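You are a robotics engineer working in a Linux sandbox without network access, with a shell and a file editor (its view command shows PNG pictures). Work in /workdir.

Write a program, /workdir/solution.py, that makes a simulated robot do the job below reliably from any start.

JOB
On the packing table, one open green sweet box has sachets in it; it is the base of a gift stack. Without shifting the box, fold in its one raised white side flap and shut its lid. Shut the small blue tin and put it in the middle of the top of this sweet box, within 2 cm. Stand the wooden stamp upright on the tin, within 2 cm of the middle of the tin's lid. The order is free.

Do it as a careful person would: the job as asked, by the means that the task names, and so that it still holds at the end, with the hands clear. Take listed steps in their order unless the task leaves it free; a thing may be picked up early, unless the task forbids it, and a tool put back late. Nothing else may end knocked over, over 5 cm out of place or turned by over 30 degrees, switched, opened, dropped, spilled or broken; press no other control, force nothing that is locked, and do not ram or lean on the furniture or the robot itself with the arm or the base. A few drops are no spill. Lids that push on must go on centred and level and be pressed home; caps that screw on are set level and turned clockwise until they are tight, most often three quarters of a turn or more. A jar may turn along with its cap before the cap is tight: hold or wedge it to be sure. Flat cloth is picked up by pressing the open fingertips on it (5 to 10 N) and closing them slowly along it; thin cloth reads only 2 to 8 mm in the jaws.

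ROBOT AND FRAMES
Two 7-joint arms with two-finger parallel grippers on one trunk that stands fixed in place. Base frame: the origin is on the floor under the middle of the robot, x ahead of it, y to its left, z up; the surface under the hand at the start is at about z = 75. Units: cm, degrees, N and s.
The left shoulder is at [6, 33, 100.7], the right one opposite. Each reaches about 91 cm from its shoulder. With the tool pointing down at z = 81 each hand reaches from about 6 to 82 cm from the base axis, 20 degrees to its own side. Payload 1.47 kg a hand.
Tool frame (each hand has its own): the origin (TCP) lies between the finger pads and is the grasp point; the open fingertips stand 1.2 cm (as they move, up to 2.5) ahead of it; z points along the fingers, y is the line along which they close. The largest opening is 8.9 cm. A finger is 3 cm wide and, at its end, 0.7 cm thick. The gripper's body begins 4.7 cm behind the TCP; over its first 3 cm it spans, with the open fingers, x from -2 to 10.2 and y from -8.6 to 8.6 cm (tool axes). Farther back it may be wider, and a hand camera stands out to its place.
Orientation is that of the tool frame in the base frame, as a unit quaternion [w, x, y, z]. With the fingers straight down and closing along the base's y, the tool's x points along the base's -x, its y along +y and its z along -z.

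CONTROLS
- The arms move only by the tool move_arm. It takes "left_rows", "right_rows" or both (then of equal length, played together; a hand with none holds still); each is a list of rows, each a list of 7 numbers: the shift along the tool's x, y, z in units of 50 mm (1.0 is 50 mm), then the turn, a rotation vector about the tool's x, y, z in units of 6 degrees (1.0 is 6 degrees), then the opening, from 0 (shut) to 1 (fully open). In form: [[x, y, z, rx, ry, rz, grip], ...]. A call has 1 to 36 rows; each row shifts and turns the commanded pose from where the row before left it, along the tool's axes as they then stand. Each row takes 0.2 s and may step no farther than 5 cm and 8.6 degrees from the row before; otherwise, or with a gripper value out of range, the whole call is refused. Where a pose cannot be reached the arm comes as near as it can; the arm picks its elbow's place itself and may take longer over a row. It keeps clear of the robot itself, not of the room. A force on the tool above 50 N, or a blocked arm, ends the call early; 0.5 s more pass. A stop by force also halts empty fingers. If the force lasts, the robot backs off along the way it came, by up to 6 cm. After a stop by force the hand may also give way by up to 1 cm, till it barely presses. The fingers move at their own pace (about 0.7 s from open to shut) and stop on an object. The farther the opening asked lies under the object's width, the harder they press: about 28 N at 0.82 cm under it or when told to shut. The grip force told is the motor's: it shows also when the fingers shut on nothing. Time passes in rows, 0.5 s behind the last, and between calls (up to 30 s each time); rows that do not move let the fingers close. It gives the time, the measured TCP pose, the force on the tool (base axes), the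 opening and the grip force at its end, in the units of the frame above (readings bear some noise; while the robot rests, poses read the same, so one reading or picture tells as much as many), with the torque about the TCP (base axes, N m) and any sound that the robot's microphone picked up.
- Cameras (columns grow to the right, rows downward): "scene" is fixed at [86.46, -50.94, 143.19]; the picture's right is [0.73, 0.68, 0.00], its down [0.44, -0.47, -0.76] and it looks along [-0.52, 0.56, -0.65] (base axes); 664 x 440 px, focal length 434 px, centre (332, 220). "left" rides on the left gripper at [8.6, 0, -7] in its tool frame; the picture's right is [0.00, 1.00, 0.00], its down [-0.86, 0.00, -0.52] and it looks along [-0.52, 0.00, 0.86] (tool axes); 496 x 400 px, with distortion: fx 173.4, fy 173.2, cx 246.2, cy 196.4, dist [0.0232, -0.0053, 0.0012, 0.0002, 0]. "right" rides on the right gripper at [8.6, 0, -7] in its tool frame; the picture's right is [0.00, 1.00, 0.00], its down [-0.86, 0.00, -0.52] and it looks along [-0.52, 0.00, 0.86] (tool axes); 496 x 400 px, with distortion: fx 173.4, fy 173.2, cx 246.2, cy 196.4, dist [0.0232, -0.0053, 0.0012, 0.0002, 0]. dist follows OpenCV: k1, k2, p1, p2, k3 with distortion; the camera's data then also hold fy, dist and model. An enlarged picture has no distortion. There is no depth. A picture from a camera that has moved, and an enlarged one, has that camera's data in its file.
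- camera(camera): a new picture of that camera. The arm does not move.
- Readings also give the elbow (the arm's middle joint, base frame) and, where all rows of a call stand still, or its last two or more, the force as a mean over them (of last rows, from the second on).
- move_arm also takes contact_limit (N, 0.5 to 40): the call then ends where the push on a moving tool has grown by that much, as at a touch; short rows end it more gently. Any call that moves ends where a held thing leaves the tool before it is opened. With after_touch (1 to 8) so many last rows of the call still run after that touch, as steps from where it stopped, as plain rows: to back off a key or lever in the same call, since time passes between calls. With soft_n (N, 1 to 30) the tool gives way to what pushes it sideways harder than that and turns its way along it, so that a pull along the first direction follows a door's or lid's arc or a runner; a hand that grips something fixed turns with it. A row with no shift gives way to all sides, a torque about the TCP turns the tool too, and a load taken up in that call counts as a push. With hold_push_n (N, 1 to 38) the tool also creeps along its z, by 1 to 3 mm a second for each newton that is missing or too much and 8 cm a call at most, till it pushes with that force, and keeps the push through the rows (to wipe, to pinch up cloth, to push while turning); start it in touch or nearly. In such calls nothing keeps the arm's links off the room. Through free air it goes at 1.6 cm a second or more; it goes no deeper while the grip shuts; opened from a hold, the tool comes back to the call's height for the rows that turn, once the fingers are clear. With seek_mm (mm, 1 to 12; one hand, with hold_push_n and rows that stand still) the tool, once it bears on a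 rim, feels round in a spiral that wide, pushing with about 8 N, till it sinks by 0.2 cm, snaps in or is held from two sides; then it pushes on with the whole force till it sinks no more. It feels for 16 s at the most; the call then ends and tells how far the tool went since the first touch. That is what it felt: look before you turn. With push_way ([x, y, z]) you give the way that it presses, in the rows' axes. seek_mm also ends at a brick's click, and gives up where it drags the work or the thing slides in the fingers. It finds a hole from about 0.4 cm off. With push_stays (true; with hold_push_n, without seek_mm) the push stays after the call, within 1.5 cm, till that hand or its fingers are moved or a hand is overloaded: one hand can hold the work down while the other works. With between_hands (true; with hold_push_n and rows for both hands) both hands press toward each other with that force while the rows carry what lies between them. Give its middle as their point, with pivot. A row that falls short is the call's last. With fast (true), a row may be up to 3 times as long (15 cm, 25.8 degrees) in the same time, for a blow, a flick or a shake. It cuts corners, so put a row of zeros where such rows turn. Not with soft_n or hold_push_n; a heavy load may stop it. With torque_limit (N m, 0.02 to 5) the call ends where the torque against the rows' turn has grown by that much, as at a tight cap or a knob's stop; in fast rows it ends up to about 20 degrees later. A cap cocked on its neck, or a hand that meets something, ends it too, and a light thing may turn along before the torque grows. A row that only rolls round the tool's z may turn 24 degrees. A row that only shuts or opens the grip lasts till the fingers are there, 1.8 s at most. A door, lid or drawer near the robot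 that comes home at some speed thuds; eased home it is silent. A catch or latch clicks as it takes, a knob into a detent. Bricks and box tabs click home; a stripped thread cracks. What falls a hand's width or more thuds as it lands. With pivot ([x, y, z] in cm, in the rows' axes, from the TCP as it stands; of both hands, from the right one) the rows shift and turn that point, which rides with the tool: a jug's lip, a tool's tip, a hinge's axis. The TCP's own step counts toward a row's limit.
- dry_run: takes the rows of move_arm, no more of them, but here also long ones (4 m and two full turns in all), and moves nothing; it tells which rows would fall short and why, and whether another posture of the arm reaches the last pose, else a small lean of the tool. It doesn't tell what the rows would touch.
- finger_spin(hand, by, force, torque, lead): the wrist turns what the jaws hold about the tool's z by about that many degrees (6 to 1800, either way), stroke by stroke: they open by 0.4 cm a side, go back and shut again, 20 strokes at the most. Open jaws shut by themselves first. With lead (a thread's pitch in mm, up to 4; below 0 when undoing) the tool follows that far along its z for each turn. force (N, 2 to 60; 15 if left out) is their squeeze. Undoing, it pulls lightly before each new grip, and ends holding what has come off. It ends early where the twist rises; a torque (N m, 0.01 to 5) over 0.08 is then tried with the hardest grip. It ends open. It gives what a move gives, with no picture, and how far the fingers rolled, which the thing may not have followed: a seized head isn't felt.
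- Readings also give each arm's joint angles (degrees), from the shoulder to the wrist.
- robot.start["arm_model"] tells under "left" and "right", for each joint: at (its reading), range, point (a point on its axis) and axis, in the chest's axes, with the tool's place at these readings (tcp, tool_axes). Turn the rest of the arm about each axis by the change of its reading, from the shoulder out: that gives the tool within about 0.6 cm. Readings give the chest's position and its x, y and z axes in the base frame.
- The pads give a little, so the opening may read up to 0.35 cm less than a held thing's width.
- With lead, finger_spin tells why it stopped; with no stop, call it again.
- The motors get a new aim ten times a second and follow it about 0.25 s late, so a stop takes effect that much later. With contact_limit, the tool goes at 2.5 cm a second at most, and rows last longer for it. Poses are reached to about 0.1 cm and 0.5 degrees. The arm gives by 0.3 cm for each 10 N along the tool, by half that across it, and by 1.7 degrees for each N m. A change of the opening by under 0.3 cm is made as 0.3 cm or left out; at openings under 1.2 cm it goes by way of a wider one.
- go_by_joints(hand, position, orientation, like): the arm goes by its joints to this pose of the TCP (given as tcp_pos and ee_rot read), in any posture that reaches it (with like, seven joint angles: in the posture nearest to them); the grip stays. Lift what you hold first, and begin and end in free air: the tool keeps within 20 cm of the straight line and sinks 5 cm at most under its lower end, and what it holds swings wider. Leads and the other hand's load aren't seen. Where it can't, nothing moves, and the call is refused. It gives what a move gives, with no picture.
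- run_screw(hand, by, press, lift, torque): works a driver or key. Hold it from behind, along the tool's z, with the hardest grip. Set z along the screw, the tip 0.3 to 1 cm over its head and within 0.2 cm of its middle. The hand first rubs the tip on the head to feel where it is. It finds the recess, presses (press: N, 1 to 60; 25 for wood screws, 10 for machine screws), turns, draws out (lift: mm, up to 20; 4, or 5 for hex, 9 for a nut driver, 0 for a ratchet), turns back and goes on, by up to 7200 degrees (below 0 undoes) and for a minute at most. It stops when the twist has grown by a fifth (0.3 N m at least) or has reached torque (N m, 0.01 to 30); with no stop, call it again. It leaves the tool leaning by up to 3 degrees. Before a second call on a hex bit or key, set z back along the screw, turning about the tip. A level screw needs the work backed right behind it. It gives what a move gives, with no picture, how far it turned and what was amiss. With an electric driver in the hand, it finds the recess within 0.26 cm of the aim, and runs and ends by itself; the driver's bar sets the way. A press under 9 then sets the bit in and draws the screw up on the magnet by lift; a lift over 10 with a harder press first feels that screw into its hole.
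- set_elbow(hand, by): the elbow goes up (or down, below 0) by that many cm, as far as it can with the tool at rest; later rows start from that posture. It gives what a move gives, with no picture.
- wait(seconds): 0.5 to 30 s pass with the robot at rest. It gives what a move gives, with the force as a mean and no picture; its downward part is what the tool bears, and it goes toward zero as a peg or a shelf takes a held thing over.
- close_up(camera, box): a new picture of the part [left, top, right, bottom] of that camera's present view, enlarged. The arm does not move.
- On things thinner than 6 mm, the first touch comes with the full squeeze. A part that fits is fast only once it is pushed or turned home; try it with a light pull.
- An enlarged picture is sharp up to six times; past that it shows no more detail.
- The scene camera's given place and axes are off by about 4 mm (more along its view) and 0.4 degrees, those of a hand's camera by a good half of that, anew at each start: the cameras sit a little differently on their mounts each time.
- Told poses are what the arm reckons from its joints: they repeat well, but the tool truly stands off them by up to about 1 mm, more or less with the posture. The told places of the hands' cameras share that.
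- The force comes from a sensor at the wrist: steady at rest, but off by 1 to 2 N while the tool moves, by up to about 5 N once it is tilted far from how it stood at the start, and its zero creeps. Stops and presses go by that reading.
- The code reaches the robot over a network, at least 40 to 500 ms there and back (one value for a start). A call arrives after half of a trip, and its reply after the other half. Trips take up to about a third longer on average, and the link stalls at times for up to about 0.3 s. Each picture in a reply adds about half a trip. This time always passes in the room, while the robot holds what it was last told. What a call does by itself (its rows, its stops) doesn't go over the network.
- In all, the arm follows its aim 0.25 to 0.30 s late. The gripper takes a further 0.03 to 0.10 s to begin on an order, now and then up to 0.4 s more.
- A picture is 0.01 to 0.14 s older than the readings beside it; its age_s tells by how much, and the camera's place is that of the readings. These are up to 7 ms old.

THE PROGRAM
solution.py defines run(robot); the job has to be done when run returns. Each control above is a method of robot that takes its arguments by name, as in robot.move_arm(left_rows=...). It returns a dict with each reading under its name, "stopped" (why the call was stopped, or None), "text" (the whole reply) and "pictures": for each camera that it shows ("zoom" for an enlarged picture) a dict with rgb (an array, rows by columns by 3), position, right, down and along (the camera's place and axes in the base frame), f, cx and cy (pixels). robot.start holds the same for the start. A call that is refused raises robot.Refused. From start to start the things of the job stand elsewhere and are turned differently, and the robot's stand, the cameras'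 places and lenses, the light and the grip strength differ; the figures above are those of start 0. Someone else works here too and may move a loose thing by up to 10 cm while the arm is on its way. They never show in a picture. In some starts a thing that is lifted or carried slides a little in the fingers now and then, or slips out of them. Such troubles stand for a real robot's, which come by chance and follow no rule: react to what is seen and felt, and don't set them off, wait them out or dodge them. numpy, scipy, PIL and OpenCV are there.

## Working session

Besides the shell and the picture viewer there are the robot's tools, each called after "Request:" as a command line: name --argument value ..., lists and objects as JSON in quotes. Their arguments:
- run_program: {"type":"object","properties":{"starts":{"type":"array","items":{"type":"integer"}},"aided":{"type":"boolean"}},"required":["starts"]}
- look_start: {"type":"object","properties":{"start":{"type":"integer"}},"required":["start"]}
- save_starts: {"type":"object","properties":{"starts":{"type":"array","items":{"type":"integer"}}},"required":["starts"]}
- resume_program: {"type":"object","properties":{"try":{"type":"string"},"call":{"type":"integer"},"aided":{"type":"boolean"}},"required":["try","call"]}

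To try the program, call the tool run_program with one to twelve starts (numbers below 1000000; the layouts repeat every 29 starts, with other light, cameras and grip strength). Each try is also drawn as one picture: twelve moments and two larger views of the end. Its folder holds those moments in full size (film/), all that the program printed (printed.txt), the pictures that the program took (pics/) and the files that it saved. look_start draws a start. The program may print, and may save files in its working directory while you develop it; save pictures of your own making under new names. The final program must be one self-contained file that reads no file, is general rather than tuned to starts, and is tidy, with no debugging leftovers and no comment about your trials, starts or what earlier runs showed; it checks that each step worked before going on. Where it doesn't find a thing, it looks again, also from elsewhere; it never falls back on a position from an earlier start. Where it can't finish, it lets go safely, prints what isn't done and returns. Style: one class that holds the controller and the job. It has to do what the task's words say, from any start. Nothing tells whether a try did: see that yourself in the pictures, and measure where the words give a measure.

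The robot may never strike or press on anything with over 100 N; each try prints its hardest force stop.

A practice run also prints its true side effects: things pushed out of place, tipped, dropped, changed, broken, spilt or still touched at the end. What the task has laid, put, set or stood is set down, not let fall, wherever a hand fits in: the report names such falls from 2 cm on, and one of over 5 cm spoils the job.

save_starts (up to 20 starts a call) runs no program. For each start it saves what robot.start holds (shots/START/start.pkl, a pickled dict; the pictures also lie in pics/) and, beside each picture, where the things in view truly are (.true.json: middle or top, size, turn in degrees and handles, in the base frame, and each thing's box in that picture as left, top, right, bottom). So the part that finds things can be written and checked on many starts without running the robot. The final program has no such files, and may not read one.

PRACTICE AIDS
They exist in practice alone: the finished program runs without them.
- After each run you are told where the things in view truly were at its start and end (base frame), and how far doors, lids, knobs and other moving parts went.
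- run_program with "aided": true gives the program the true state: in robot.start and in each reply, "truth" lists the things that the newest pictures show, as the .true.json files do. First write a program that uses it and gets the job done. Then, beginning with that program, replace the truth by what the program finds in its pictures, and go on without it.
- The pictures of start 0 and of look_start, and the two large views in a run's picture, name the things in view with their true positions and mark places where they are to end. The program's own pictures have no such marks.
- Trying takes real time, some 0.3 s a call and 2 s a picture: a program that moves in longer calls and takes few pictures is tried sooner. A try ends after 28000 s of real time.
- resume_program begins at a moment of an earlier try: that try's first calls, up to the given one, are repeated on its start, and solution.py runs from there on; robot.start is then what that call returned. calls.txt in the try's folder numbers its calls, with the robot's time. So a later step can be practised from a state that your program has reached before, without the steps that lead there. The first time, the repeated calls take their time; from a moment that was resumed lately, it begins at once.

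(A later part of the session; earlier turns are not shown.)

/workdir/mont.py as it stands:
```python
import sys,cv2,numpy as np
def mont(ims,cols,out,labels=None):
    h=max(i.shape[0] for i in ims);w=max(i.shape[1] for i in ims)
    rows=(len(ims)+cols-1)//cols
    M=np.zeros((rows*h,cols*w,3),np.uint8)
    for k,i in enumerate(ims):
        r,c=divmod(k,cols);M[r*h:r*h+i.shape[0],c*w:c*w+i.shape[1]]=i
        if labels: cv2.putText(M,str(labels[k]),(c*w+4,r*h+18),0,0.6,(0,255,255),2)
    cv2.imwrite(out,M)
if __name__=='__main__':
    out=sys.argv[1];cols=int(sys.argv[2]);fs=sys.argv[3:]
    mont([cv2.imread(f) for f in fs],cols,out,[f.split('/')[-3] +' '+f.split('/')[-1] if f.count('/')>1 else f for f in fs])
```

Request:
run_program --starts '[0]' --aided true

```text
start 0: the program ran to its end; ended at 66 s after 50 calls; force stops 0; side effects: none; picture: runs/005_start0/film.png
truly, at the start (base frame, cm): right packed box right dust flap middle [53.6, 11.1, 82.2], turned to 29.9 degrees (shut 0.0, open 150.0); right packed box lid middle [54.4, 17.8, 86.5], turned to 66.0 degrees (shut 0.0, open 115.0); ink pad lid middle [46.8, -11.3, 79.3], turned to 49.9 degrees (shut 0.0, open 135.0); ink pad middle [48.2, -11.3, 75.7], turned 89.0 degrees; right packed box top top [54.4, 17.8, 86.6], turned -71.0 degrees; rubber stamp middle [71.9, -17.3, 78.9], turned -91.0 degrees; right packed box tuck flap middle [51.6, 16.9, 91.7], turned to 62.1 degrees (shut 10.0, open 80.0); right packed box left dust flap middle [49.7, 22.5, 81.5], turned to -0.0 degrees (shut 0.0, open 150.0); sweet sachet middle [51.6, 17.0, 77.8], turned 19.0 degrees; packed sweet box middle [51.4, 16.8, 78.3], turned -71.0 degrees; sweet sachet middle [51.6, 17.0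, 77.2], turned 19.0 degrees; sweet sachet middle [51.6, 17.0, 76.6], turned 19.0 degrees; sweet sachet middle [51.6, 17.0, 76.1], turned 19.0 degrees
truly, at the end (base frame, cm): right packed box right dust flap middle [55.4, 11.8, 81.5], turned to -0.0 degrees (shut 0.0, open 150.0); right packed box lid middle [53.5, 17.5, 81.8], turned to 1.2 degrees (shut 0.0, open 115.0); ink pad lid middle [48.4, -11.2, 76.5], turned to -0.0 degrees (shut 0.0, open 135.0); ink pad middle [48.3, -11.2, 75.7], turned 89.0 degrees; right packed box top top [53.4, 17.4, 81.8], turned -73.0 degrees; rubber stamp middle [71.9, -17.3, 78.9], turned -91.0 degrees; right packed box left dust flap middle [51.9, 23.2, 81.5], turned to -0.0 degrees (shut 0.0, open 150.0); right packed box tuck flap middle [47.8, 15.8, 81.2], turned to 58.7 degrees (shut 10.0, open 80.0); sweet sachet middle [63.9, 10.5, 75.3], turned 151.0 degrees; packed sweet box middle [53.4, 17.4, 78.3], turned -73.0 degrees; sweet sachet middle [53.7, 17.7, 77.8], turned 17.0 degrees; sweet sachet middle [53.7, 17.7, 77.2], turned 17.0 degrees; sweet sachet middle [53.7, 17.7, 76.6], turned 17.0 degrees; sweet sachet middle [53.7, 17.7, 76.1], turned 17.0 degrees; sweet sachet middle [73.0, 13.6, 75.3], turned -32.0 degrees; sweet sachet middle [70.0, 18.0, 76.0], turned -42.0 degrees
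truly, parts that move: right packed box right dust flap turns from 0 (shut) to 150 (open) degrees: 29.9 at the start, -0 to 29.9 on the way, -0 at the end; right packed box lid turns from 0 (shut) to 115 (open) degrees: 66 at the start, 0.4 to 67.7 on the way, 1.2 at the end; ink pad lid turns from 0 (shut) to 135 (open) degrees: 49.9 at the start, -0 to 49.9 on the way, -0 at the end; right packed box tuck flap turns from 10 (shut) to 80 (open) degrees: 62.1 at the start, 28.4 to 77.6 on the way, 58.7 at the end; right packed box left dust flap turns from 0 (shut) to 150 (open) degrees: -0 at the start, -0 to -0 on the way, -0 at the end; check scale tare button slides from 0 (shut) to 2 (open) mm: -0 at the start, -0 to -0 on the way, -0 at the end
t [45.81, -11.22, 89.87] F [-0.1, 0.2, 0.2] w 0.0 22.6 stop  []
go right t 53.2 aim [ 46.73 -11.27  83.46] at [46.71, -11.24, 83.45] F [-0.2, 0.0, 0.2] w 0.0 22.5 stop  []
       ink pad lid=49.9 | ink pad=[48.2, -11.3, 75.7],89.0,0
go right t 54.6 aim [ 47.51 -11.29  82.9 ] at [47.51, -11.25, 82.92] F [-0.4, -0.1, 0.2] w 0.0 22.7 stop  []
       ink pad lid=46.0 | ink pad=[48.2, -11.3, 75.7],89.0,0
go right t 56.0 aim [ 48.18 -11.3   82.21] at [48.18, -11.32, 82.2] F [0.1, 0.1, 0.3] w 0.0 22.7 stop  []
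       ink pad lid=36.0 | ink pad=[48.2, -11.3, 75.7],89.0,0
go right t 57.4 aim [ 48.72 -11.31  81.42] at [48.63, -11.3, 81.37] F [-0.2, -0.1, 0.3] w 0.0 22.3 stop  []
       ink pad lid=25.6 | ink pad=[48.2, -11.3, 75.7],89.0,0
go right t 58.8 aim [ 49.11 -11.32  80.54] at [49.21, -11.28, 80.57] F [-0.2, 0.0, 0.2] w 0.0 22.8 stop  []
       ink pad lid=15.5 | ink pad=[48.2, -11.3, 75.7],89.0,0
go right t 59.8 aim [ 49.25 -11.32  80.08] at [49.26, -11.3, 80.07] F [-0.1, 0.1, 0.3] w 0.0 22.5 stop  []
       ink pad lid=10.5 | ink pad=[48.2, -11.3, 75.7],89.0,0
go right t 60.8 aim [ 49.33 -11.32  79.7 ] at [49.29, -11.39, 79.71] F [-0.2, 0.0, 0.2] w 0.0 23.0 stop  []
       ink pad lid=6.1 | ink pad=[48.2, -11.3, 75.7],89.0,0
go right t 61.8 aim [ 49.37 -11.32  79.42] at [49.38, -11.33, 79.42] F [-0.1, 0.1, 0.7] w 0.0 22.8 stop  []
       ink pad lid=3.2 | ink pad=[48.2, -11.3, 75.7],89.0,0
go right t 62.6 aim [ 49.4  -11.32  79.13] at [49.4, -11.3, 79.35] F [-1.3, -0.7, 4.6] w 0.0 22.2 stop  []
       ink pad lid=2.5 | ink pad=[48.2, -11.3, 75.7],89.0,0
go right t 63.6 aim [ 49.41 -11.32  78.94] at [49.52, -11.29, 79.13] F [-1.9, -1.0, 7.9] w 0.0 21.8 stop  ['heard: click']
       ink pad lid=-0.0 | ink pad=[48.3, -11.2, 75.7],89.0,0
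go right t 64.6 aim [ 49.41 -11.32  78.75] at [49.53, -11.28, 79.12] F [-3.3, -2.4, 14.4] w 0.0 22.3 stop  []
       ink pad lid=-0.0 | ink pad=[48.3, -11.2, 75.7],89.0,0
go right t 65.8 aim [ 48.2  -11.3   89.43] at [47.88, -11.38, 88.57] F [-0.3, -0.1, -0.2] w 0.0 23.2 stop  []
       ink pad lid=-0.0 | ink pad=[48.3, -11.2, 75.7],89.0,0
       ink pad lid=-0.0 | ink pad=[48.3, -11.2, 75.7],89.0,0
{'name': 'ink pad', 'centre': [48.3, -11.2, 75.7], 'size': [11.0, 7.2, 1.4], 'yaw': 89.0, 'tilt': 0, 'foot_top_z': [75.0, 76.3]} {'name': 'ink pad lid', 'centre': [48.4, -11.2, 76.5], 'handles': [[51.7, -11.3, 76.6]], 'moves': 'turns', 'axis': [-0.02, -1.0, 0.0], 'pivot': [44.7, -11.2, 76.3], 'now': -0.0, 'shut_open': [0.0, 135.0]}
```

```bash
cd /workdir; grep -v joint runs/005_start0/printed.txt | sed 's/w 0.0 2.....//; s/left dust flap=-0.0 | //; s/packed sweet //' | head -75| cut -c1-200; python3 mont.py v/a.png 3 runs/005_start0/pics/*zoom*.png
```

```text
go right t 1.2 aim [ 38 -25 105] at [37.97, -25.03, 105.0] F [-0.1, 0.2, 0.1] w 8.88 0.1 stop  []
go left t 3.9 aim [50.15 10.55 86.1 ] at [50.08, 10.56, 86.17] F [-0.4, 0.6, 0.5] w 0.0 18.9 stop  []
go left t 6.7 aim [50.15 10.55 83.6 ] at [50.21, 10.6, 84.41] F [0.0, 0.5, 0.7] top stopped in row 11 (left hand): the force on the tool changed ['heard: thud']
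       right dust flap=-0.0 | lid=66.0 | tuck flap=62.1 | box=[51.4, 16.8, 78.3],-71.0,0
go left t 8.1 aim [44.48  8.6  93.1 ] at [44.37, 8.62, 93.02] F [0.0, 0.7, 0.1] w 0.0 18.9 stop  []
go left t 9.3 aim [48.78 15.9  94.95] at [48.9, 15.88, 94.94] F [0.1, 0.5, 0.5] w 0.0 19.0 stop  []
       right dust flap=-0.0 | lid=66.0 | tuck flap=62.1 | box=[51.4, 16.8, 78.3],-71.0,0
go left t 11.3 aim [49.17 16.03 94.03] at [49.06, 16.05, 94.11] F [0.0, 0.7, 0.3] w 0.0 19.2 stop  []
       right dust flap=-0.0 | lid=66.0 | tuck flap=62.1 | box=[51.4, 16.8, 78.3],-71.0,0
go left t 12.9 aim [49.36 16.1  93.58] at [49.35, 16.07, 93.58] F [-0.5, 0.4, 0.8] top  []
       right dust flap=-0.0 | lid=67.6 | tuck flap=40.3 | box=[51.5, 16.8, 78.3],-71.0,0
go left t 14.3 aim [49.55 16.16 93.12] at [49.55, 16.23, 93.18] F [-0.5, 0.4, 0.8] top  []
       right dust flap=-0.0 | lid=67.7 | tuck flap=28.4 | box=[51.7, 16.9, 78.3],-71.0,0
go left t 15.5 aim [49.67 16.2  92.85] at [49.68, 16.24, 92.79] F [-0.6, 0.7, 0.8] top  []
       right dust flap=-0.0 | lid=60.0 | tuck flap=43.1 | box=[53.1, 17.4, 78.3],-71.0,0
go left t 16.3 aim [49.75 16.23 92.66] at [49.74, 16.15, 92.7] F [-0.6, 0.5, 0.8] top  []
       right dust flap=-0.0 | lid=59.8 | tuck flap=41.6 | box=[53.1, 17.4, 78.3],-71.0,0
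go left t 17.3 aim [49.82 16.26 92.48] at [49.83, 16.23, 92.5] F [-0.5, 0.7, 0.6] top  []
       right dust flap=-0.0 | lid=58.7 | tuck flap=39.4 | box=[53.4, 17.5, 78.3],-72.0,0
go left t 18.3 aim [49.9  16.28 92.3 ] at [49.89, 16.26, 92.27] F [-0.6, 0.7, 0.8] top  []
       right dust flap=-0.0 | lid=56.9 | tuck flap=40.2 | box=[53.7, 17.6, 78.3],-72.0,0
go left t 19.3 aim [49.98 16.31 92.12] at [49.98, 16.33, 92.12] F [-0.4, 0.5, 0.6] w 0.0 19.4 stop  []
       right dust flap=-0.0 | lid=55.3 | tuck flap=41.3 | box=[54.1, 17.7, 78.3],-73.0,0
go left t 20.4 aim [48.4  15.77 95.86] at [48.35, 15.77, 95.81] F [0.3, 0.7, 0.4] w 0.0 18.6 stop  []
       right dust flap=-0.0 | lid=54.9 | tuck flap=63.3 | box=[54.1, 17.7, 78.3],-73.0,0
       right dust flap=-0.0 | lid=54.9 | tuck flap=63.3 | box=[54.1, 17.7, 78.3],-73.0,0
go left t 22.3 aim [55.81 18.32 93.12] at [55.89, 18.38, 93.08] F [0.0, 0.3, 0.4] w 0.0 19.5 stop  []
       right dust flap=-0.0 | lid=54.9 | tuck flap=63.3 | box=[54.1, 17.7, 78.3],-73.0,0
go left t 24.7 aim [53.65 17.57 91.92] at [53.63, 17.56, 91.94] F [-0.1, 0.1, 0.1] w 0.0 18.7 stop  []
       right dust flap=-0.0 | lid=46.6 | tuck flap=63.3 | box=[54.1, 17.7, 78.3],-73.0,0
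go left t 26.5 aim [52.44 17.16 91.02] at [52.42, 17.14, 91.09] F [0.3, 0.1, 0.1] w 0.0 19.0 stop  []
       right dust flap=-0.0 | lid=40.1 | tuck flap=63.3 | box=[54.1, 17.7, 78.3],-73.0,0
go left t 28.3 aim [51.39 16.8  89.92] at [51.42, 16.85, 89.86] F [-0.1, 0.1, 0.2] w 0.0 18.8 stop  []
       right dust flap=-0.0 | lid=32.4 | tuck flap=63.3 | box=[54.1, 17.7, 78.3],-73.0,0
go left t 30.1 aim [50.54 16.5  88.63] at [50.47, 16.47, 88.57] F [-0.3, 0.0, 0.1] w 0.0 19.5 stop  []
       right dust flap=-0.0 | lid=24.5 | tuck flap=63.3 | box=[54.1, 17.7, 78.3],-73.0,0
go left t 31.7 aim [49.91 16.29 87.21] at [49.98, 16.27, 87.23] F [0.0, 0.0, 0.1] w 0.0 19.1 stop  []
       right dust flap=-0.0 | lid=16.9 | tuck flap=63.3 | box=[54.1, 17.7, 78.3],-73.0,0
go left t 32.9 aim [49.69 16.21 86.46] at [49.68, 16.21, 86.51] F [-0.1, 0.1, 0.2] w 0.0 18.7 stop  []
       right dust flap=-0.0 | lid=12.7 | tuck flap=63.3 | box=[54.1, 17.7, 78.3],-73.0,0
go left t 34.0 aim [49.58 16.17 86.  ] at [49.57, 16.18, 85.99] F [0.0, 0.2, 0.2] w 0.0 18.6 stop  []
       right dust flap=-0.0 | lid=9.9 | tuck flap=63.3 | box=[54.1, 17.7, 78.3],-73.0,0
go left t 35.1 aim [49.52 16.15 85.69] at [49.57, 16.19, 85.74] F [-0.1, 0.1, 0.3] w 0.0 18.9 stop  []
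       right dust flap=-0.0 | lid=8.6 | tuck flap=63.3 | box=[54.1, 17.7, 78.3],-73.0,0
go left t 36.1 aim [49.48 16.14 85.38] at [49.48, 16.13, 85.32] F [0.0, 0.1, 0.2] w 0.0 18.8 stop  []
       right dust flap=-0.0 | lid=6.4 | tuck flap=63.3 | box=[54.1, 17.7, 78.3],-73.0,0
go left t 36.9 aim [49.44 16.13 85.07] at [49.42, 16.05, 85.14] F [-0.3, 0.2, 0.2] w 0.0 19.3 stop  []
       right dust flap=-0.0 | lid=5.3 | tuck flap=63.3 | box=[54.1, 17.7, 78.3],-73.0,0
go left t 37.9 aim [49.42 16.12 84.76] at [49.36, 16.17, 84.67] F [0.3, -0.1, -0.2] top  []
       right dust flap=-0.0 | lid=2.9 | tuck flap=63.3 | box=[54.1, 17.7, 78.3],-73.0,0
go left t 38.7 aim [49.4  16.11 84.44] at [49.48, 16.11, 84.48] F [0.2, 0.2, 0.1] w 0.0 18.8 stop  []
       right dust flap=-0.0 | lid=1.7 | tuck flap=63.3 | box=[54.1, 17.7, 78.3],-73.0,0
go left t 40.6 aim [47.98 15.62 84.13] at [47.97, 15.57, 84.23] F [0.8, 0.5, 2.2] top  []
       right dust flap=-0.0 | lid=0.6 | tuck flap=70.1 | box=[53.4, 17.4, 78.3],-73.0,1
go left t 41.9 aim [47.98 15.62 83.97] at [48.08, 15.58, 84.18] F [0.3, -0.2, 1.9] top stopped in row 1 (left hand): the force on the tool changed  []
       right dust flap=-0.0 | lid=0.4 | tuck flap=77.6 | box=[53.5, 17.5, 78.3],-73.0,0
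go left t 43.4 aim [43.84 14.2  93.43] at [43.63, 14.26, 93.35] F [0.0, 0.3, 0.0] w 0.0 19.1 stop  []
       right dust flap=-0.0 | lid=1.2 | tuck flap=58.7 | box=[53.4, 17.4, 78.3],-73.0,0
       right dust flap=-0.0 | lid=1.2 | tuck flap=58.7 | box=[53.4, 17.4, 78.3],-73.0,0
go left t 45.2 aim [ 40  30 105] at [40.09, 29.94, 105.04] F [0.3, -0.2, -0.1] w 0.0 19.2 stop  []
go right t 48.2 aim [ 45.84 -11.26  89.87] at [45.81, -11.22, 89.87] F [-0.1, 0.2, 0.2] top  []
go right t 53.2 aim [ 46.73 -11.27  83.46] at [46.71, -11.24, 83.45] F [-0.2, 0.0, 0.2] top  []
       ink pad lid=49.9 | ink pad=[48.2, -11.3, 75.7],89.0,0
go right t 54.6 aim [ 47.51 -11.29  82.9 ] at [47.51, -11.25, 82.92] F [-0.4, -0.1, 0.2] top  []
       ink pad lid=46.0 | ink pad=[48.2, -11.3, 75.7],89.0,0
go right t 56.0 aim [ 48.18 -11.3   82.21] at [48.18, -11.32, 82.2] F [0.1, 0.1, 0.3] top  []
       ink pad lid=36.0 | ink pad=[48.2, -11.3, 75.7],89.0,0
go right t 57.4 aim [ 48.72 -11.31  81.42] at [48.63, -11.3, 81.37] F [-0.2, -0.1, 0.3] top  []
       ink pad lid=25.6 | ink pad=[48.2, -11.3, 75.7],89.0,0
go right t 58.8 aim [ 49.11 -11.32  80.54] at [49.21, -11.28, 80.57] F [-0.2, 0.0, 0.2] top  []
       ink pad lid=15.5 | ink pad=[48.2, -11.3, 75.7],89.0,0
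go right t 59.8 aim [ 49.25 -11.32  80.08] at [49.26, -11.3, 80.07] F [-0.1, 0.1, 0.3] top  []
       ink pad lid=10.5 | ink pad=[48.2, -11.3, 75.7],89.0,0
go right t 60.8 aim [ 49.33 -11.32  79.7 ] at [49.29, -11.39, 79.71] F [-0.2, 0.0, 0.2] top  []
       ink pad lid=6.1 | ink pad=[48.2, -11.3, 75.7],89.0,0
```

View /workdir/v/a.png

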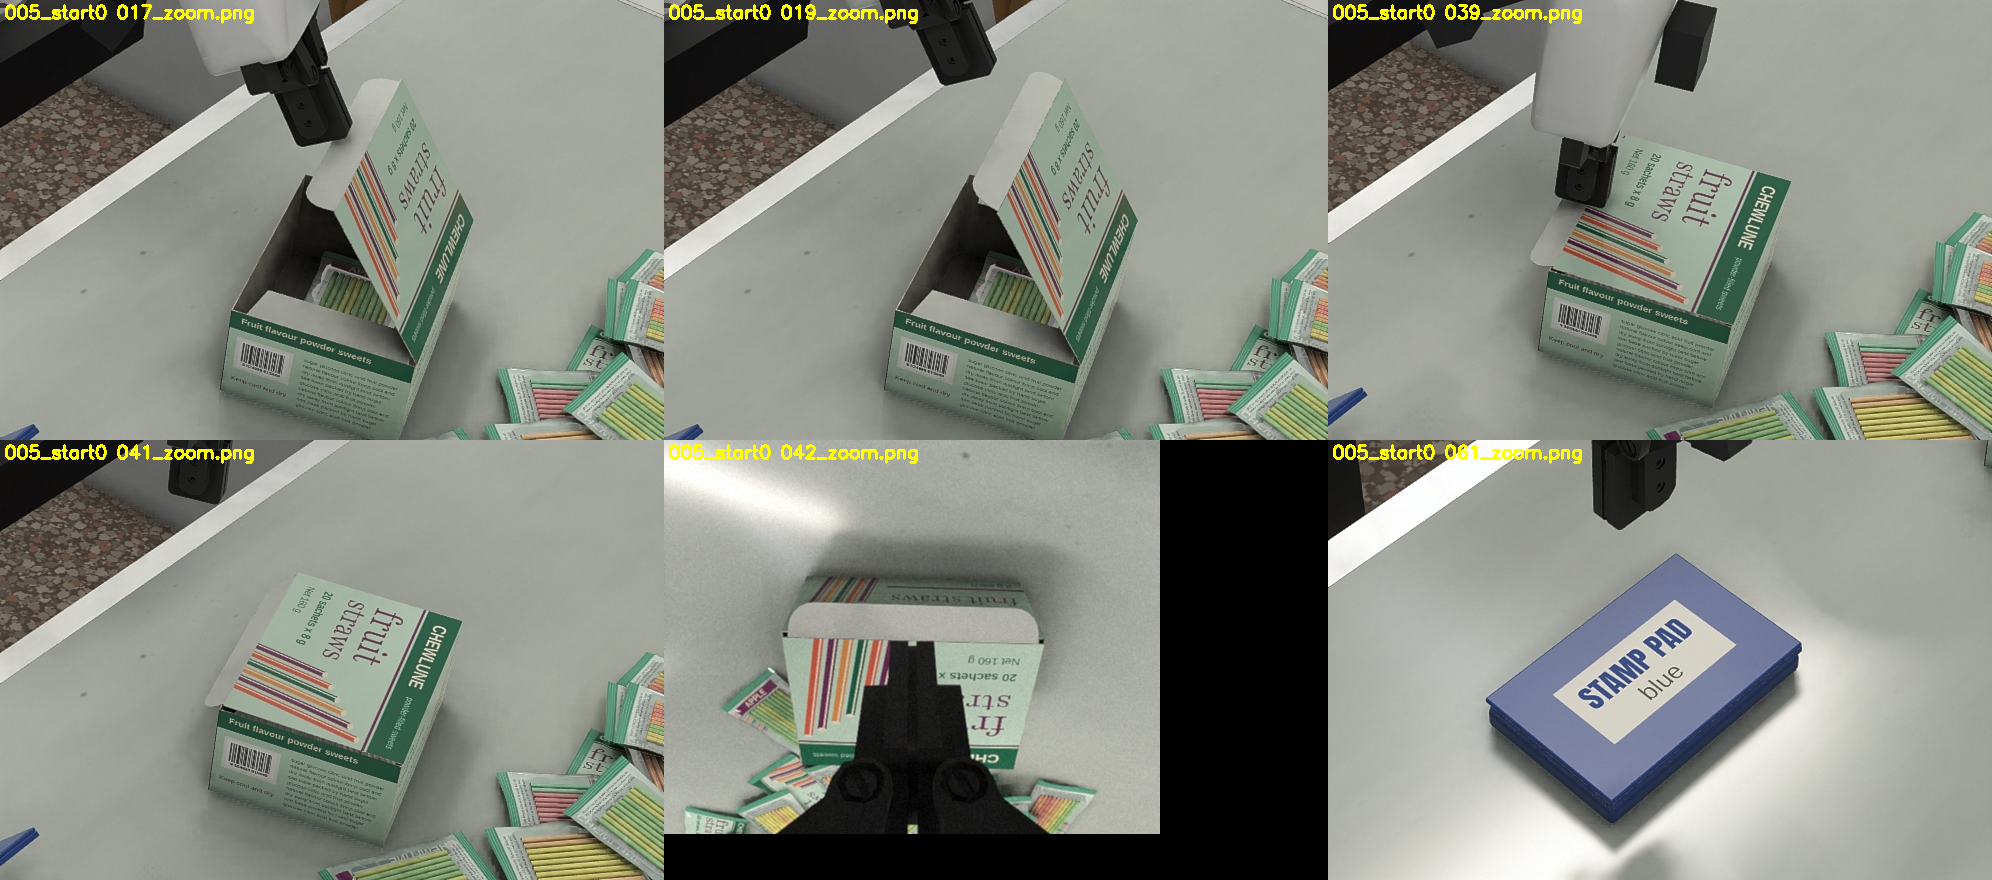

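```bash
cd /workdir; cat > base.py <<'E'
import numpy as np, cv2, pickle
from scipy.spatial.transform import Rotation as Rot, Slerp

def quat2R(q): return Rot.from_quat([q[1],q[2],q[3],q[0]]).as_matrix()
def R2quat(R):
    x,y,z,w=Rot.from_matrix(R).as_quat(); return [w,x,y,z]
def Rz(d): return Rot.from_euler('z',d,degrees=True).as_matrix()
def Ry(d): return Rot.from_euler('y',d,degrees=True).as_matrix()
def Rx(d): return Rot.from_euler('x',d,degrees=True).as_matrix()
DOWN=np.diag([-1.,1.,-1.])
def tool(yaw=0,pitch=0,lean=0,roll=0):
    """pitch>0: fingers point forward (along yaw); lean>0: wrist to the left; roll about tool z"""
    return Rz(yaw)@Rx(-lean)@Ry(-pitch)@DOWN@Rz(roll)

class Base:
    def __init__(s,robot):
        s.r=robot; s.last=robot.start; s.grip={'left':1.,'right':1.}
        s.truth={}; s.note(robot.start); s.aim={}
        for h in s.grip:
            w=robot.start[h+'_gripper_width']; s.grip[h]=1. if w>8.7 else max(0,w/8.9) if w>0.2 else 0.
            s.aim[h]=s.pose(h)
    def note(s,rep):
        if 'left_tcp_pos' in rep: s.last=rep
        for t in rep.get('truth') or []:
            if isinstance(t,dict): s.truth[t['name']]=t
        return rep
    def pose(s,h): return np.array(s.last[h+'_tcp_pos'],float),quat2R(s.last[h+'_ee_rot'])
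    def rows(s,h,way,step=4.0,turn=8.0,grip=None):
        p,R=s.aim[h]; out=[]; g=s.grip[h] if grip is None else grip
        for p1,R1 in way:
            p1=np.array(p1,float); R1=R if R1 is None else R1
            rv=Rot.from_matrix(R.T@R1).as_rotvec()
            n=int(max(1,np.ceil(np.linalg.norm(p1-p)/step-1e-6),np.ceil(np.degrees(np.linalg.norm(rv))/turn)))
            d=(p1-p)/n; dR=Rot.from_rotvec(rv/n).as_matrix()
            for i in range(n):
                out.append([*(R.T@d/5),*(np.degrees(rv/n)/6),g]); R=R@dR
            p=p1
        s._end=(p,R)
        return [[float(v) for v in r] for r in out]
    def go(s,h,way,step=4.0,turn=8.0,grip=None,**kw):
        if grip is not None: s.grip[h]=grip
        rows=s.rows(h,way,step,turn)
        for i in range(0,len(rows),36):
            rep=s.note(s.r.move_arm(**{h+'_rows':rows[i:i+36]},**kw))
            if rep['stopped']: break
        extra=[l for l in rep['text'].split('\n') if not l.startswith(('t:','left_','right_','chest','stopped')) and 'joints allow' not in l]
        p,R=s.pose(h)
        ea=np.degrees(Rot.from_matrix(R.T@s._end[1]).magnitude())
        print('go',h[0],'t',rep['t'],'aim',np.round(way[-1][0],2),'err',np.round(p-s._end[0],2),round(ea,1),'F',rep[h+'_ft_force'],'w',rep[h+'_gripper_width'],(rep['stopped'] or '').replace('the force on the tool','F')[:50],extra or '')
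        s.aim[h]=s.pose(h) if rep['stopped'] or any('short' in l for l in extra) else s._end
        return rep
    def show(s,*names):
        o=[]
        for n,t in s.truth.items():
            if any(k in n for k in names):
                n=n.replace('right packed box ','').replace('packed sweet ','')
                o.append(f"{n}={t['now']}" if 'now' in t else f"{n}={t.get('centre')},{t.get('yaw')},{t.get('tilt')}")
        print('      ',' | '.join(o))
E
cat > e4.py <<'E'
def run(robot):
    s=Base(robot)
    b=s.truth['packed sweet box']; c=np.array(b['centre']); c[2]=75
    ax=s.truth['right packed box lid']['axis']; yaw=np.degrees(np.arctan2(-ax[0],ax[1]))
    B=Rz(yaw)
    sh=lambda:s.show('tuck','box lid','packed sweet')
    s.go('right',[([36,-15,100],tool(0))],grip=0)
    R=tool(yaw,30)
    tip=lambda p,R,o=(0,0):(c+B@np.array(p)-R@[o[0],o[1],2.43],R)
    s.go('left',[tip([-10,-5.5,16],R),tip([-2,-5.5,9.],R)],grip=0)
    s.go('left',[tip([-2,-5.5,6.5],R)],step=0.2,contact_limit=1.5); sh()
    s.go('left',[tip([-2,-5.5,9],R),tip([-8,-5.5,16],R),tip([-6,0,22],R)])
    H=np.array([5.38,0,6.7])
    def lid(a,r,n=0):
        a=np.radians(a); return H+r*np.array([-np.cos(a),0,np.sin(a)])+n*np.array([np.sin(a),0,np.cos(a)])
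    R=tool(yaw,0)
    E=(1.5,0)
    s.go('left',[tip(lid(66,8.5,2)+[0,0,5],R,E),tip(lid(66,8.5,2),R,E)]); sh()
    s.go('left',[tip(lid(a,8.5,0.05),R,E) for a in range(70,13,-4)],step=1); sh()
    RL=tool(yaw,-20,25); EL=(1.5,0)
    s.go('left',[tip(lid(14,8.5,3),R,E),tip([8,0,12],RL,EL),tip([6.5,0,5.7],RL,EL)]); sh()
    s.go('left',[tip([5.5,0,5.7],RL,EL)],step=0.3); sh()
    RR=tool(yaw,3,-20); ER=(-1.5,-0.7)
    s.go('right',[tip([-12,-4,12],RR,ER),tip([-8,0,6.8],RR,ER)]); sh()
    robot.close_up(camera='scene',box=[370,160,490,280])
    for x in (-6.6,-6.2,-5.9,-5.7,-5.5,-5.4,-5.3,-5.2,-5.1,-5.0,-4.9,-4.8,-4.7,-4.6):
        rep=s.go('right',[tip([x,0,6.8],RR,ER)]*3,step=0.15); sh(); print('        FL',rep['left_ft_force'])
        if np.linalg.norm(rep['right_ft_force'])>5: break
    robot.close_up(camera='scene',box=[370,160,490,280])
    robot.close_up(camera='right',box=[146,130,346,290])
    robot.close_up(camera='left',box=[146,130,346,290])
E
cat base.py e4.py > solution.py
```

```text
(no output)
```

Request:
run_program --starts '[0]' --aided true

```text
start 0: the program ran to its end; ended at 41 s after 27 calls; force stops 0; side effects: box is still touched; box tuck is still touched; picture: runs/006_start0/film.png
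truly, at the start (base frame, cm): right packed box right dust flap middle [53.6, 11.1, 82.2], turned to 29.9 degrees (shut 0.0, open 150.0); right packed box lid middle [54.4, 17.8, 86.5], turned to 66.0 degrees (shut 0.0, open 115.0); ink pad lid middle [46.8, -11.3, 79.3], turned to 49.9 degrees (shut 0.0, open 135.0); ink pad middle [48.2, -11.3, 75.7], turned 89.0 degrees; right packed box top top [54.4, 17.8, 86.6], turned -71.0 degrees; rubber stamp middle [71.9, -17.3, 78.9], turned -91.0 degrees; right packed box tuck flap middle [51.6, 16.9, 91.7], turned to 62.1 degrees (shut 10.0, open 80.0); right packed box left dust flap middle [49.7, 22.5, 81.5], turned to -0.0 degrees (shut 0.0, open 150.0); sweet sachet middle [51.6, 17.0, 77.8], turned 19.0 degrees; packed sweet box middle [51.4, 16.8, 78.3], turned -71.0 degrees; sweet sachet middle [51.6, 17.0, 77.2], turned 19.0 degrees; sweet sachet middle [51.6, 17.0, 76.6], turned 19.0 degrees; sweet sachet middle [51.6, 17.0, 76.1], turned 19.0 degrees
truly, at the end (base frame, cm): right packed box right dust flap middle [53.6, 11.3, 81.5], turned to -0.0 degrees (shut 0.0, open 150.0); right packed box lid middle [51.9, 17.0, 83.5], turned to 20.6 degrees (shut 0.0, open 115.0); ink pad lid middle [46.8, -11.3, 79.3], turned to 49.9 degrees (shut 0.0, open 135.0); ink pad middle [48.2, -11.3, 75.7], turned 89.0 degrees; right packed box top top [51.8, 17.0, 83.6], turned -72.0 degrees; rubber stamp middle [71.9, -17.3, 78.9], turned -91.0 degrees; right packed box tuck flap middle [47.1, 15.4, 84.4], turned to -1.9 degrees (shut 10.0, open 80.0); sweet sachet middle [51.8, 17.1, 77.8], turned 19.0 degrees; sweet sachet middle [51.8, 17.1, 77.2], turned 19.0 degrees; right packed box left dust flap middle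 [49.9, 22.6, 81.5], turned to -0.0 degrees (shut 0.0, open 150.0); sweet sachet middle [51.8, 17.1, 76.6], turned 19.0 degrees; packed sweet box middle [51.5, 16.9, 78.3], turned -72.0 degrees; sweet sachet middle [51.8, 17.1, 76.1], turned 19.0 degrees; sweet sachet middle [68.2, 22.4, 75.8], turned -51.0 degrees; sweet sachet middle [62.9, 11.0, 75.3], turned 147.0 degrees; sweet sachet middle [70.0, 18.0, 76.1], turned -42.0 degrees
truly, parts that move: right packed box right dust flap turns from 0 (shut) to 150 (open) degrees: 29.9 at the start, -0 to 29.9 on the way, -0 at the end; right packed box lid turns from 0 (shut) to 115 (open) degrees: 66 at the start, 14.1 to 66 on the way, 20.6 at the end; ink pad lid turns from 0 (shut) to 135 (open) degrees: 49.9 at the start, 49.9 to 49.9 on the way, 49.9 at the end; right packed box tuck flap turns from 10 (shut) to 80 (open) degrees: 62.1 at the start, -1.9 to 62.1 on the way, -1.9 at the end; right packed box left dust flap turns from 0 (shut) to 150 (open) degrees: -0 at the start, -0 to -0 on the way, -0 at the end
lid=14.2 | tuck flap=61.8 | box=[51.4, 16.8, 78.3],-71.0,0
        FL [-0.3, -0.2, 0.1]
go r t 25.1 aim [44.03 14.16 84.25] err [-0.03  0.01  0.  ] 0.1 F [-0.8, 0.1, 0.0] w 0.0  
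       lid=16.2 | tuck flap=48.4 | box=[51.5, 16.8, 78.3],-71.0,0
        FL [0.5, 0.1, 0.1]
go r t 26.5 aim [44.31 14.26 84.25] err [-0.01  0.06  0.04] 0.1 F [-0.8, 0.0, 0.2] w 0.0  
       lid=17.9 | tuck flap=35.9 | box=[51.5, 16.8, 78.3],-71.0,0
        FL [0.8, 0.1, 0.1]
go r t 27.9 aim [44.5  14.32 84.25] err [-0.03  0.06 -0.01] 0.1 F [-1.0, 0.0, 0.3] w 0.0  
       lid=18.6 | tuck flap=29.4 | box=[51.5, 16.8, 78.3],-71.0,0
        FL [0.4, 0.1, 0.1]
go r t 29.3 aim [44.69 14.39 84.25] err [-0.05  0.02 -0.04] 0.1 F [-1.2, -0.1, 0.2] w 0.0  
       lid=19.0 | tuck flap=23.8 | box=[51.5, 16.8, 78.3],-71.0,0
        FL [0.7, 0.3, 0.0]
go r t 30.6 aim [44.79 14.42 84.25] err [-0.1   0.05 -0.02] 0.2 F [-1.3, -0.1, 0.1] w 0.0  
       lid=19.2 | tuck flap=22.2 | box=[51.5, 16.9, 78.3],-72.0,0
        FL [0.9, 0.2, 0.1]
go r t 31.8 aim [44.88 14.45 84.25] err [-0.09  0.04 -0.02] 0.2 F [-1.4, 0.1, 0.2] w 0.0  
       lid=19.6 | tuck flap=18.7 | box=[51.5, 16.8, 78.3],-71.0,0
        FL [1.0, 0.0, 0.0]
go r t 33.0 aim [44.98 14.48 84.25] err [-0.05  0.02 -0.05] 0.2 F [-1.6, -0.1, 0.3] w 0.0  
       lid=19.9 | tuck flap=15.0 | box=[51.5, 16.8, 78.3],-71.0,0
        FL [1.1, 0.0, 0.1]
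go r t 34.2 aim [45.07 14.52 84.25] err [-0.09  0.02 -0.03] 0.1 F [-1.2, -0.3, 0.2] w 0.0  
       lid=20.1 | tuck flap=12.8 | box=[51.5, 16.8, 78.3],-71.0,0
        FL [0.8, 0.3, -0.1]
go r t 35.4 aim [45.17 14.55 84.25] err [-0.07  0.01 -0.01] 0.2 F [-1.5, 0.2, 0.2] w 0.0  ['heard: thud']
       lid=20.4 | tuck flap=9.5 | box=[51.5, 16.8, 78.3],-71.0,0
        FL [1.0, 0.1, 0.0]
go r t 36.6 aim [45.26 14.58 84.25] err [-0.09  0.03 -0.01] 0.1 F [-1.4, -0.2, 0.1] w 0.0  
       lid=20.5 | tuck flap=7.4 | box=[51.5, 16.9, 78.3],-71.0,0
        FL [0.9, 0.4, 0.1]
go r t 37.8 aim [45.36 14.61 84.25] err [-0.06  0.09 -0.12] 0.2 F [-1.5, -0.3, 0.2] w 0.0  
       lid=20.3 | tuck flap=2.8 | box=[51.5, 16.9, 78.3],-72.0,0
        FL [1.1, 0.3, 0.0]
go r t 39.0 aim [45.45 14.64 84.25] err [-0.05  0.08 -0.09] 0.2 F [-1.6, 0.1, 0.3] w 0.0  
       lid=20.5 | tuck flap=-0.0 | box=[51.5, 16.9, 78.3],-71.0,0
        FL [1.2, 0.1, 0.0]
go r t 40.2 aim [45.55 14.68 84.25] err [-0.1   0.09 -0.09] 0.1 F [-1.6, -0.5, 0.1] w 0.0  
       lid=20.6 | tuck flap=-1.9 | box=[51.5, 16.9, 78.3],-72.0,0
        FL [1.2, 0.3, 0.0]
```

```bash
cd /workdir; head -20 runs/006_start0/printed.txt | cut -c1-250; cat runs/006_start0/calls.txt | tr '\n' ';'; python3 mont.py v/a.png 2 runs/006_start0/pics/*zoom*.png
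```

```text
go r t 1.2 aim [ 36 -15 100] err [0.02 0.   0.04] 0.1 F [0.1, 0.1, 0.4] w 0.0  
go l t 4.0 aim [50.11 10.56 86.1 ] err [-0.03  0.1  -0.  ] 0.1 F [-0.2, 1.0, 0.2] w 0.0  
go l t 6.8 aim [50.11 10.56 83.6 ] err [-0.04 -0.03  0.81] 0.2 F [-0.2, 0.6, 0.9] w 0.0 stopped in row 11 (left hand): F changed by as muc ['heard: thud']
       lid=66.0 | tuck flap=62.1 | box=[51.4, 16.8, 78.3],-71.0,0
go l t 8.8 aim [44.56 14.5  99.1 ] err [ 0.01  0.04 -0.09] 0.4 F [-0.1, 0.6, 0.2] w 0.0  
go l t 10.6 aim [56.38 18.48 92.71] err [0.01 0.03 0.  ] 0.2 F [0.3, 0.0, 0.6] w 0.0  
       lid=66.0 | tuck flap=62.1 | box=[51.4, 16.8, 78.3],-71.0,0
go l t 14.4 aim [50.12 16.37 86.23] err [-0.03 -0.01  0.01] 0.1 F [-0.1, 0.1, 0.1] w 0.0  
       lid=14.1 | tuck flap=62.1 | box=[51.4, 16.8, 78.3],-71.0,0
go l t 16.6 aim [59.44 20.3  82.3 ] err [ 0.02  0.01 -0.03] 0.1 F [-0.3, -0.1, 0.1] w 0.0  
       lid=14.1 | tuck flap=62.1 | box=[51.4, 16.8, 78.3],-71.0,0
go l t 18.0 aim [58.5  19.98 82.3 ] err [ 0.02 -0.04 -0.02] 0.1 F [-0.4, 0.0, 0.0] w 0.0  
       lid=14.1 | tuck flap=62.1 | box=[51.4, 16.8, 78.3],-71.0,0
go r t 20.4 aim [42.32 13.59 84.25] err [0.06 0.04 0.04] 0.2 F [-0.2, 0.0, 0.2] w 0.0  
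       lid=14.1 | tuck flap=62.1 | box=[51.4, 16.8, 78.3],-71.0,0
go r t 23.5 aim [43.65 14.04 84.25] err [-0.01  0.03 -0.01] 0.1 F [-0.3, 0.3, 0.1] w 0.0  
       lid=14.2 | tuck flap=61.8 | box=[51.4, 16.8, 78.3],-71.0,0
        FL [-0.3, -0.2, 0.1]
go r t 25.1 aim [44.03 14.16 84.25] err [-0.03  0.01  0.  ] 0.1 F [-0.8, 0.1, 0.0] w 0.0  
       lid=16.2 | tuck flap=48.4 | box=[51.5, 16.8, 78.3],-71.0,0
1 1.2 s move_arm;2 4.0 s move_arm;3 6.8 s move_arm;4 8.8 s move_arm;5 10.6 s move_arm;6 14.4 s move_arm;7 16.6 s move_arm;8 18.0 s move_arm;9 20.4 s move_arm;10 20.4 s close_up;11 23.5 s move_arm;12 25.1 s move_arm;13 26.5 s move_arm;14 27.9 s move_arm;15 29.3 s move_arm;16 30.6 s move_arm;17 31.8 s move_arm;18 33.0 s move_arm;19 34.2 s move_arm;20 35.4 s move_arm;21 36.6 s move_arm;22 37.8 s move_arm;23 39.0 s move_arm;24 40.2 s move_arm;25 40.3 s close_up;26 40.4 s close_up;27 40.5 s close_up;
```

View /workdir/v/a.png

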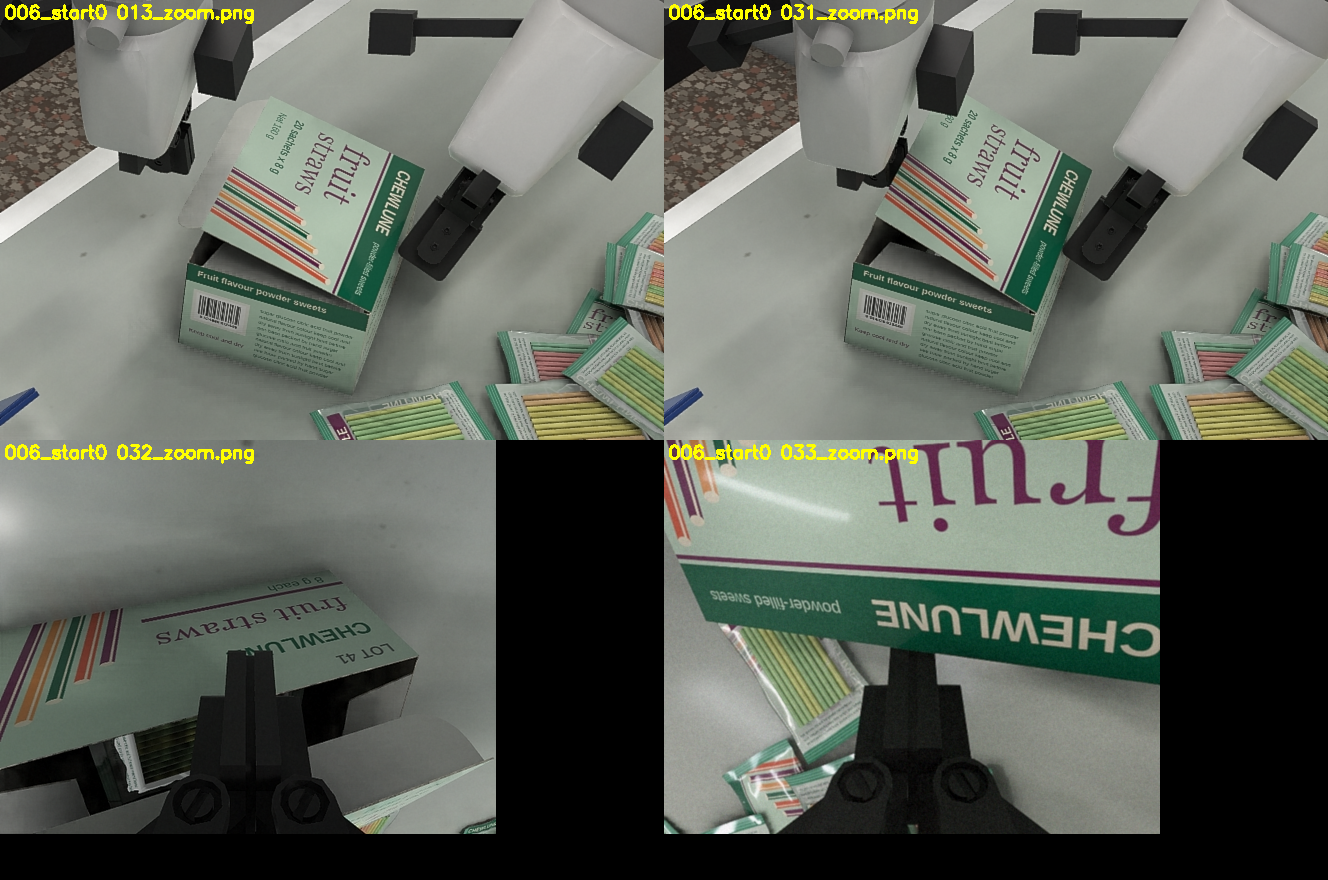

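```bash
cd /workdir; cat > e5.py <<'E'
def run(robot):
    s=Base(robot)
    c=np.array([51.4,16.8,75]); yaw=np.degrees(np.arctan2(.32,.95))
    B=Rz(yaw)
    sh=lambda:s.show('tuck','box lid','packed sweet')
    tip=lambda p,R,o=(0,0):(c+B@np.array(p)-R@[o[0],o[1],2.43],R)
    H=np.array([5.38,0,6.7])
    def lid(a,r,n=0,y=0):
        a=np.radians(a); return H+r*np.array([-np.cos(a),0,np.sin(a)])+n*np.array([np.sin(a),0,np.cos(a)])+[0,y,0]
    RL=tool(yaw,-20,25); EL=(1.5,0)
    RR=tool(yaw,3,-20); ER=(-1.5,-0.7)
    s.aim['right']=tip([-4.9,0,6.8],RR,ER)
    sh()
    s.go('right',[tip([-4.9,0,6.0],RR,ER)],step=0.05,contact_limit=3); sh()
    p,R=s.aim['right']
    s.go('right',[(p-[0,0,0.1],R)]); sh()
    s.go('left',[tip([6.5,0,5.7],RL,EL),tip([6.5,3,11],RL,EL),tip(lid(20,5,2,3.5),RL,(-0,0.7))],step=2); sh()
    for a in (24,20,16,12,10,8,6,4,2,0,-2):
        rep=s.go('left',[tip(lid(a,5,0.5,3.5),RL,(0,0.7))],step=0.1,contact_limit=8); sh(); print('        FR',rep['right_ft_force'])
        if rep['stopped']: break
    robot.close_up(camera='scene',box=[370,160,490,280])
    s.go('right',[tip([-5.8,0,7.3],RR,ER),tip([-12,-4,12],RR,ER)],step=1); sh()
    robot.close_up(camera='scene',box=[370,160,490,280])
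    s.go('left',[tip([-8,0,17],tool(yaw))]); sh()
    robot.close_up(camera='scene',box=[370,160,490,280])
    robot.close_up(camera='left',box=[146,100,346,260])
    s.note(robot.wait(seconds=10)); sh()
E
cat base.py e5.py > solution.py
```

```text
(no output)
```

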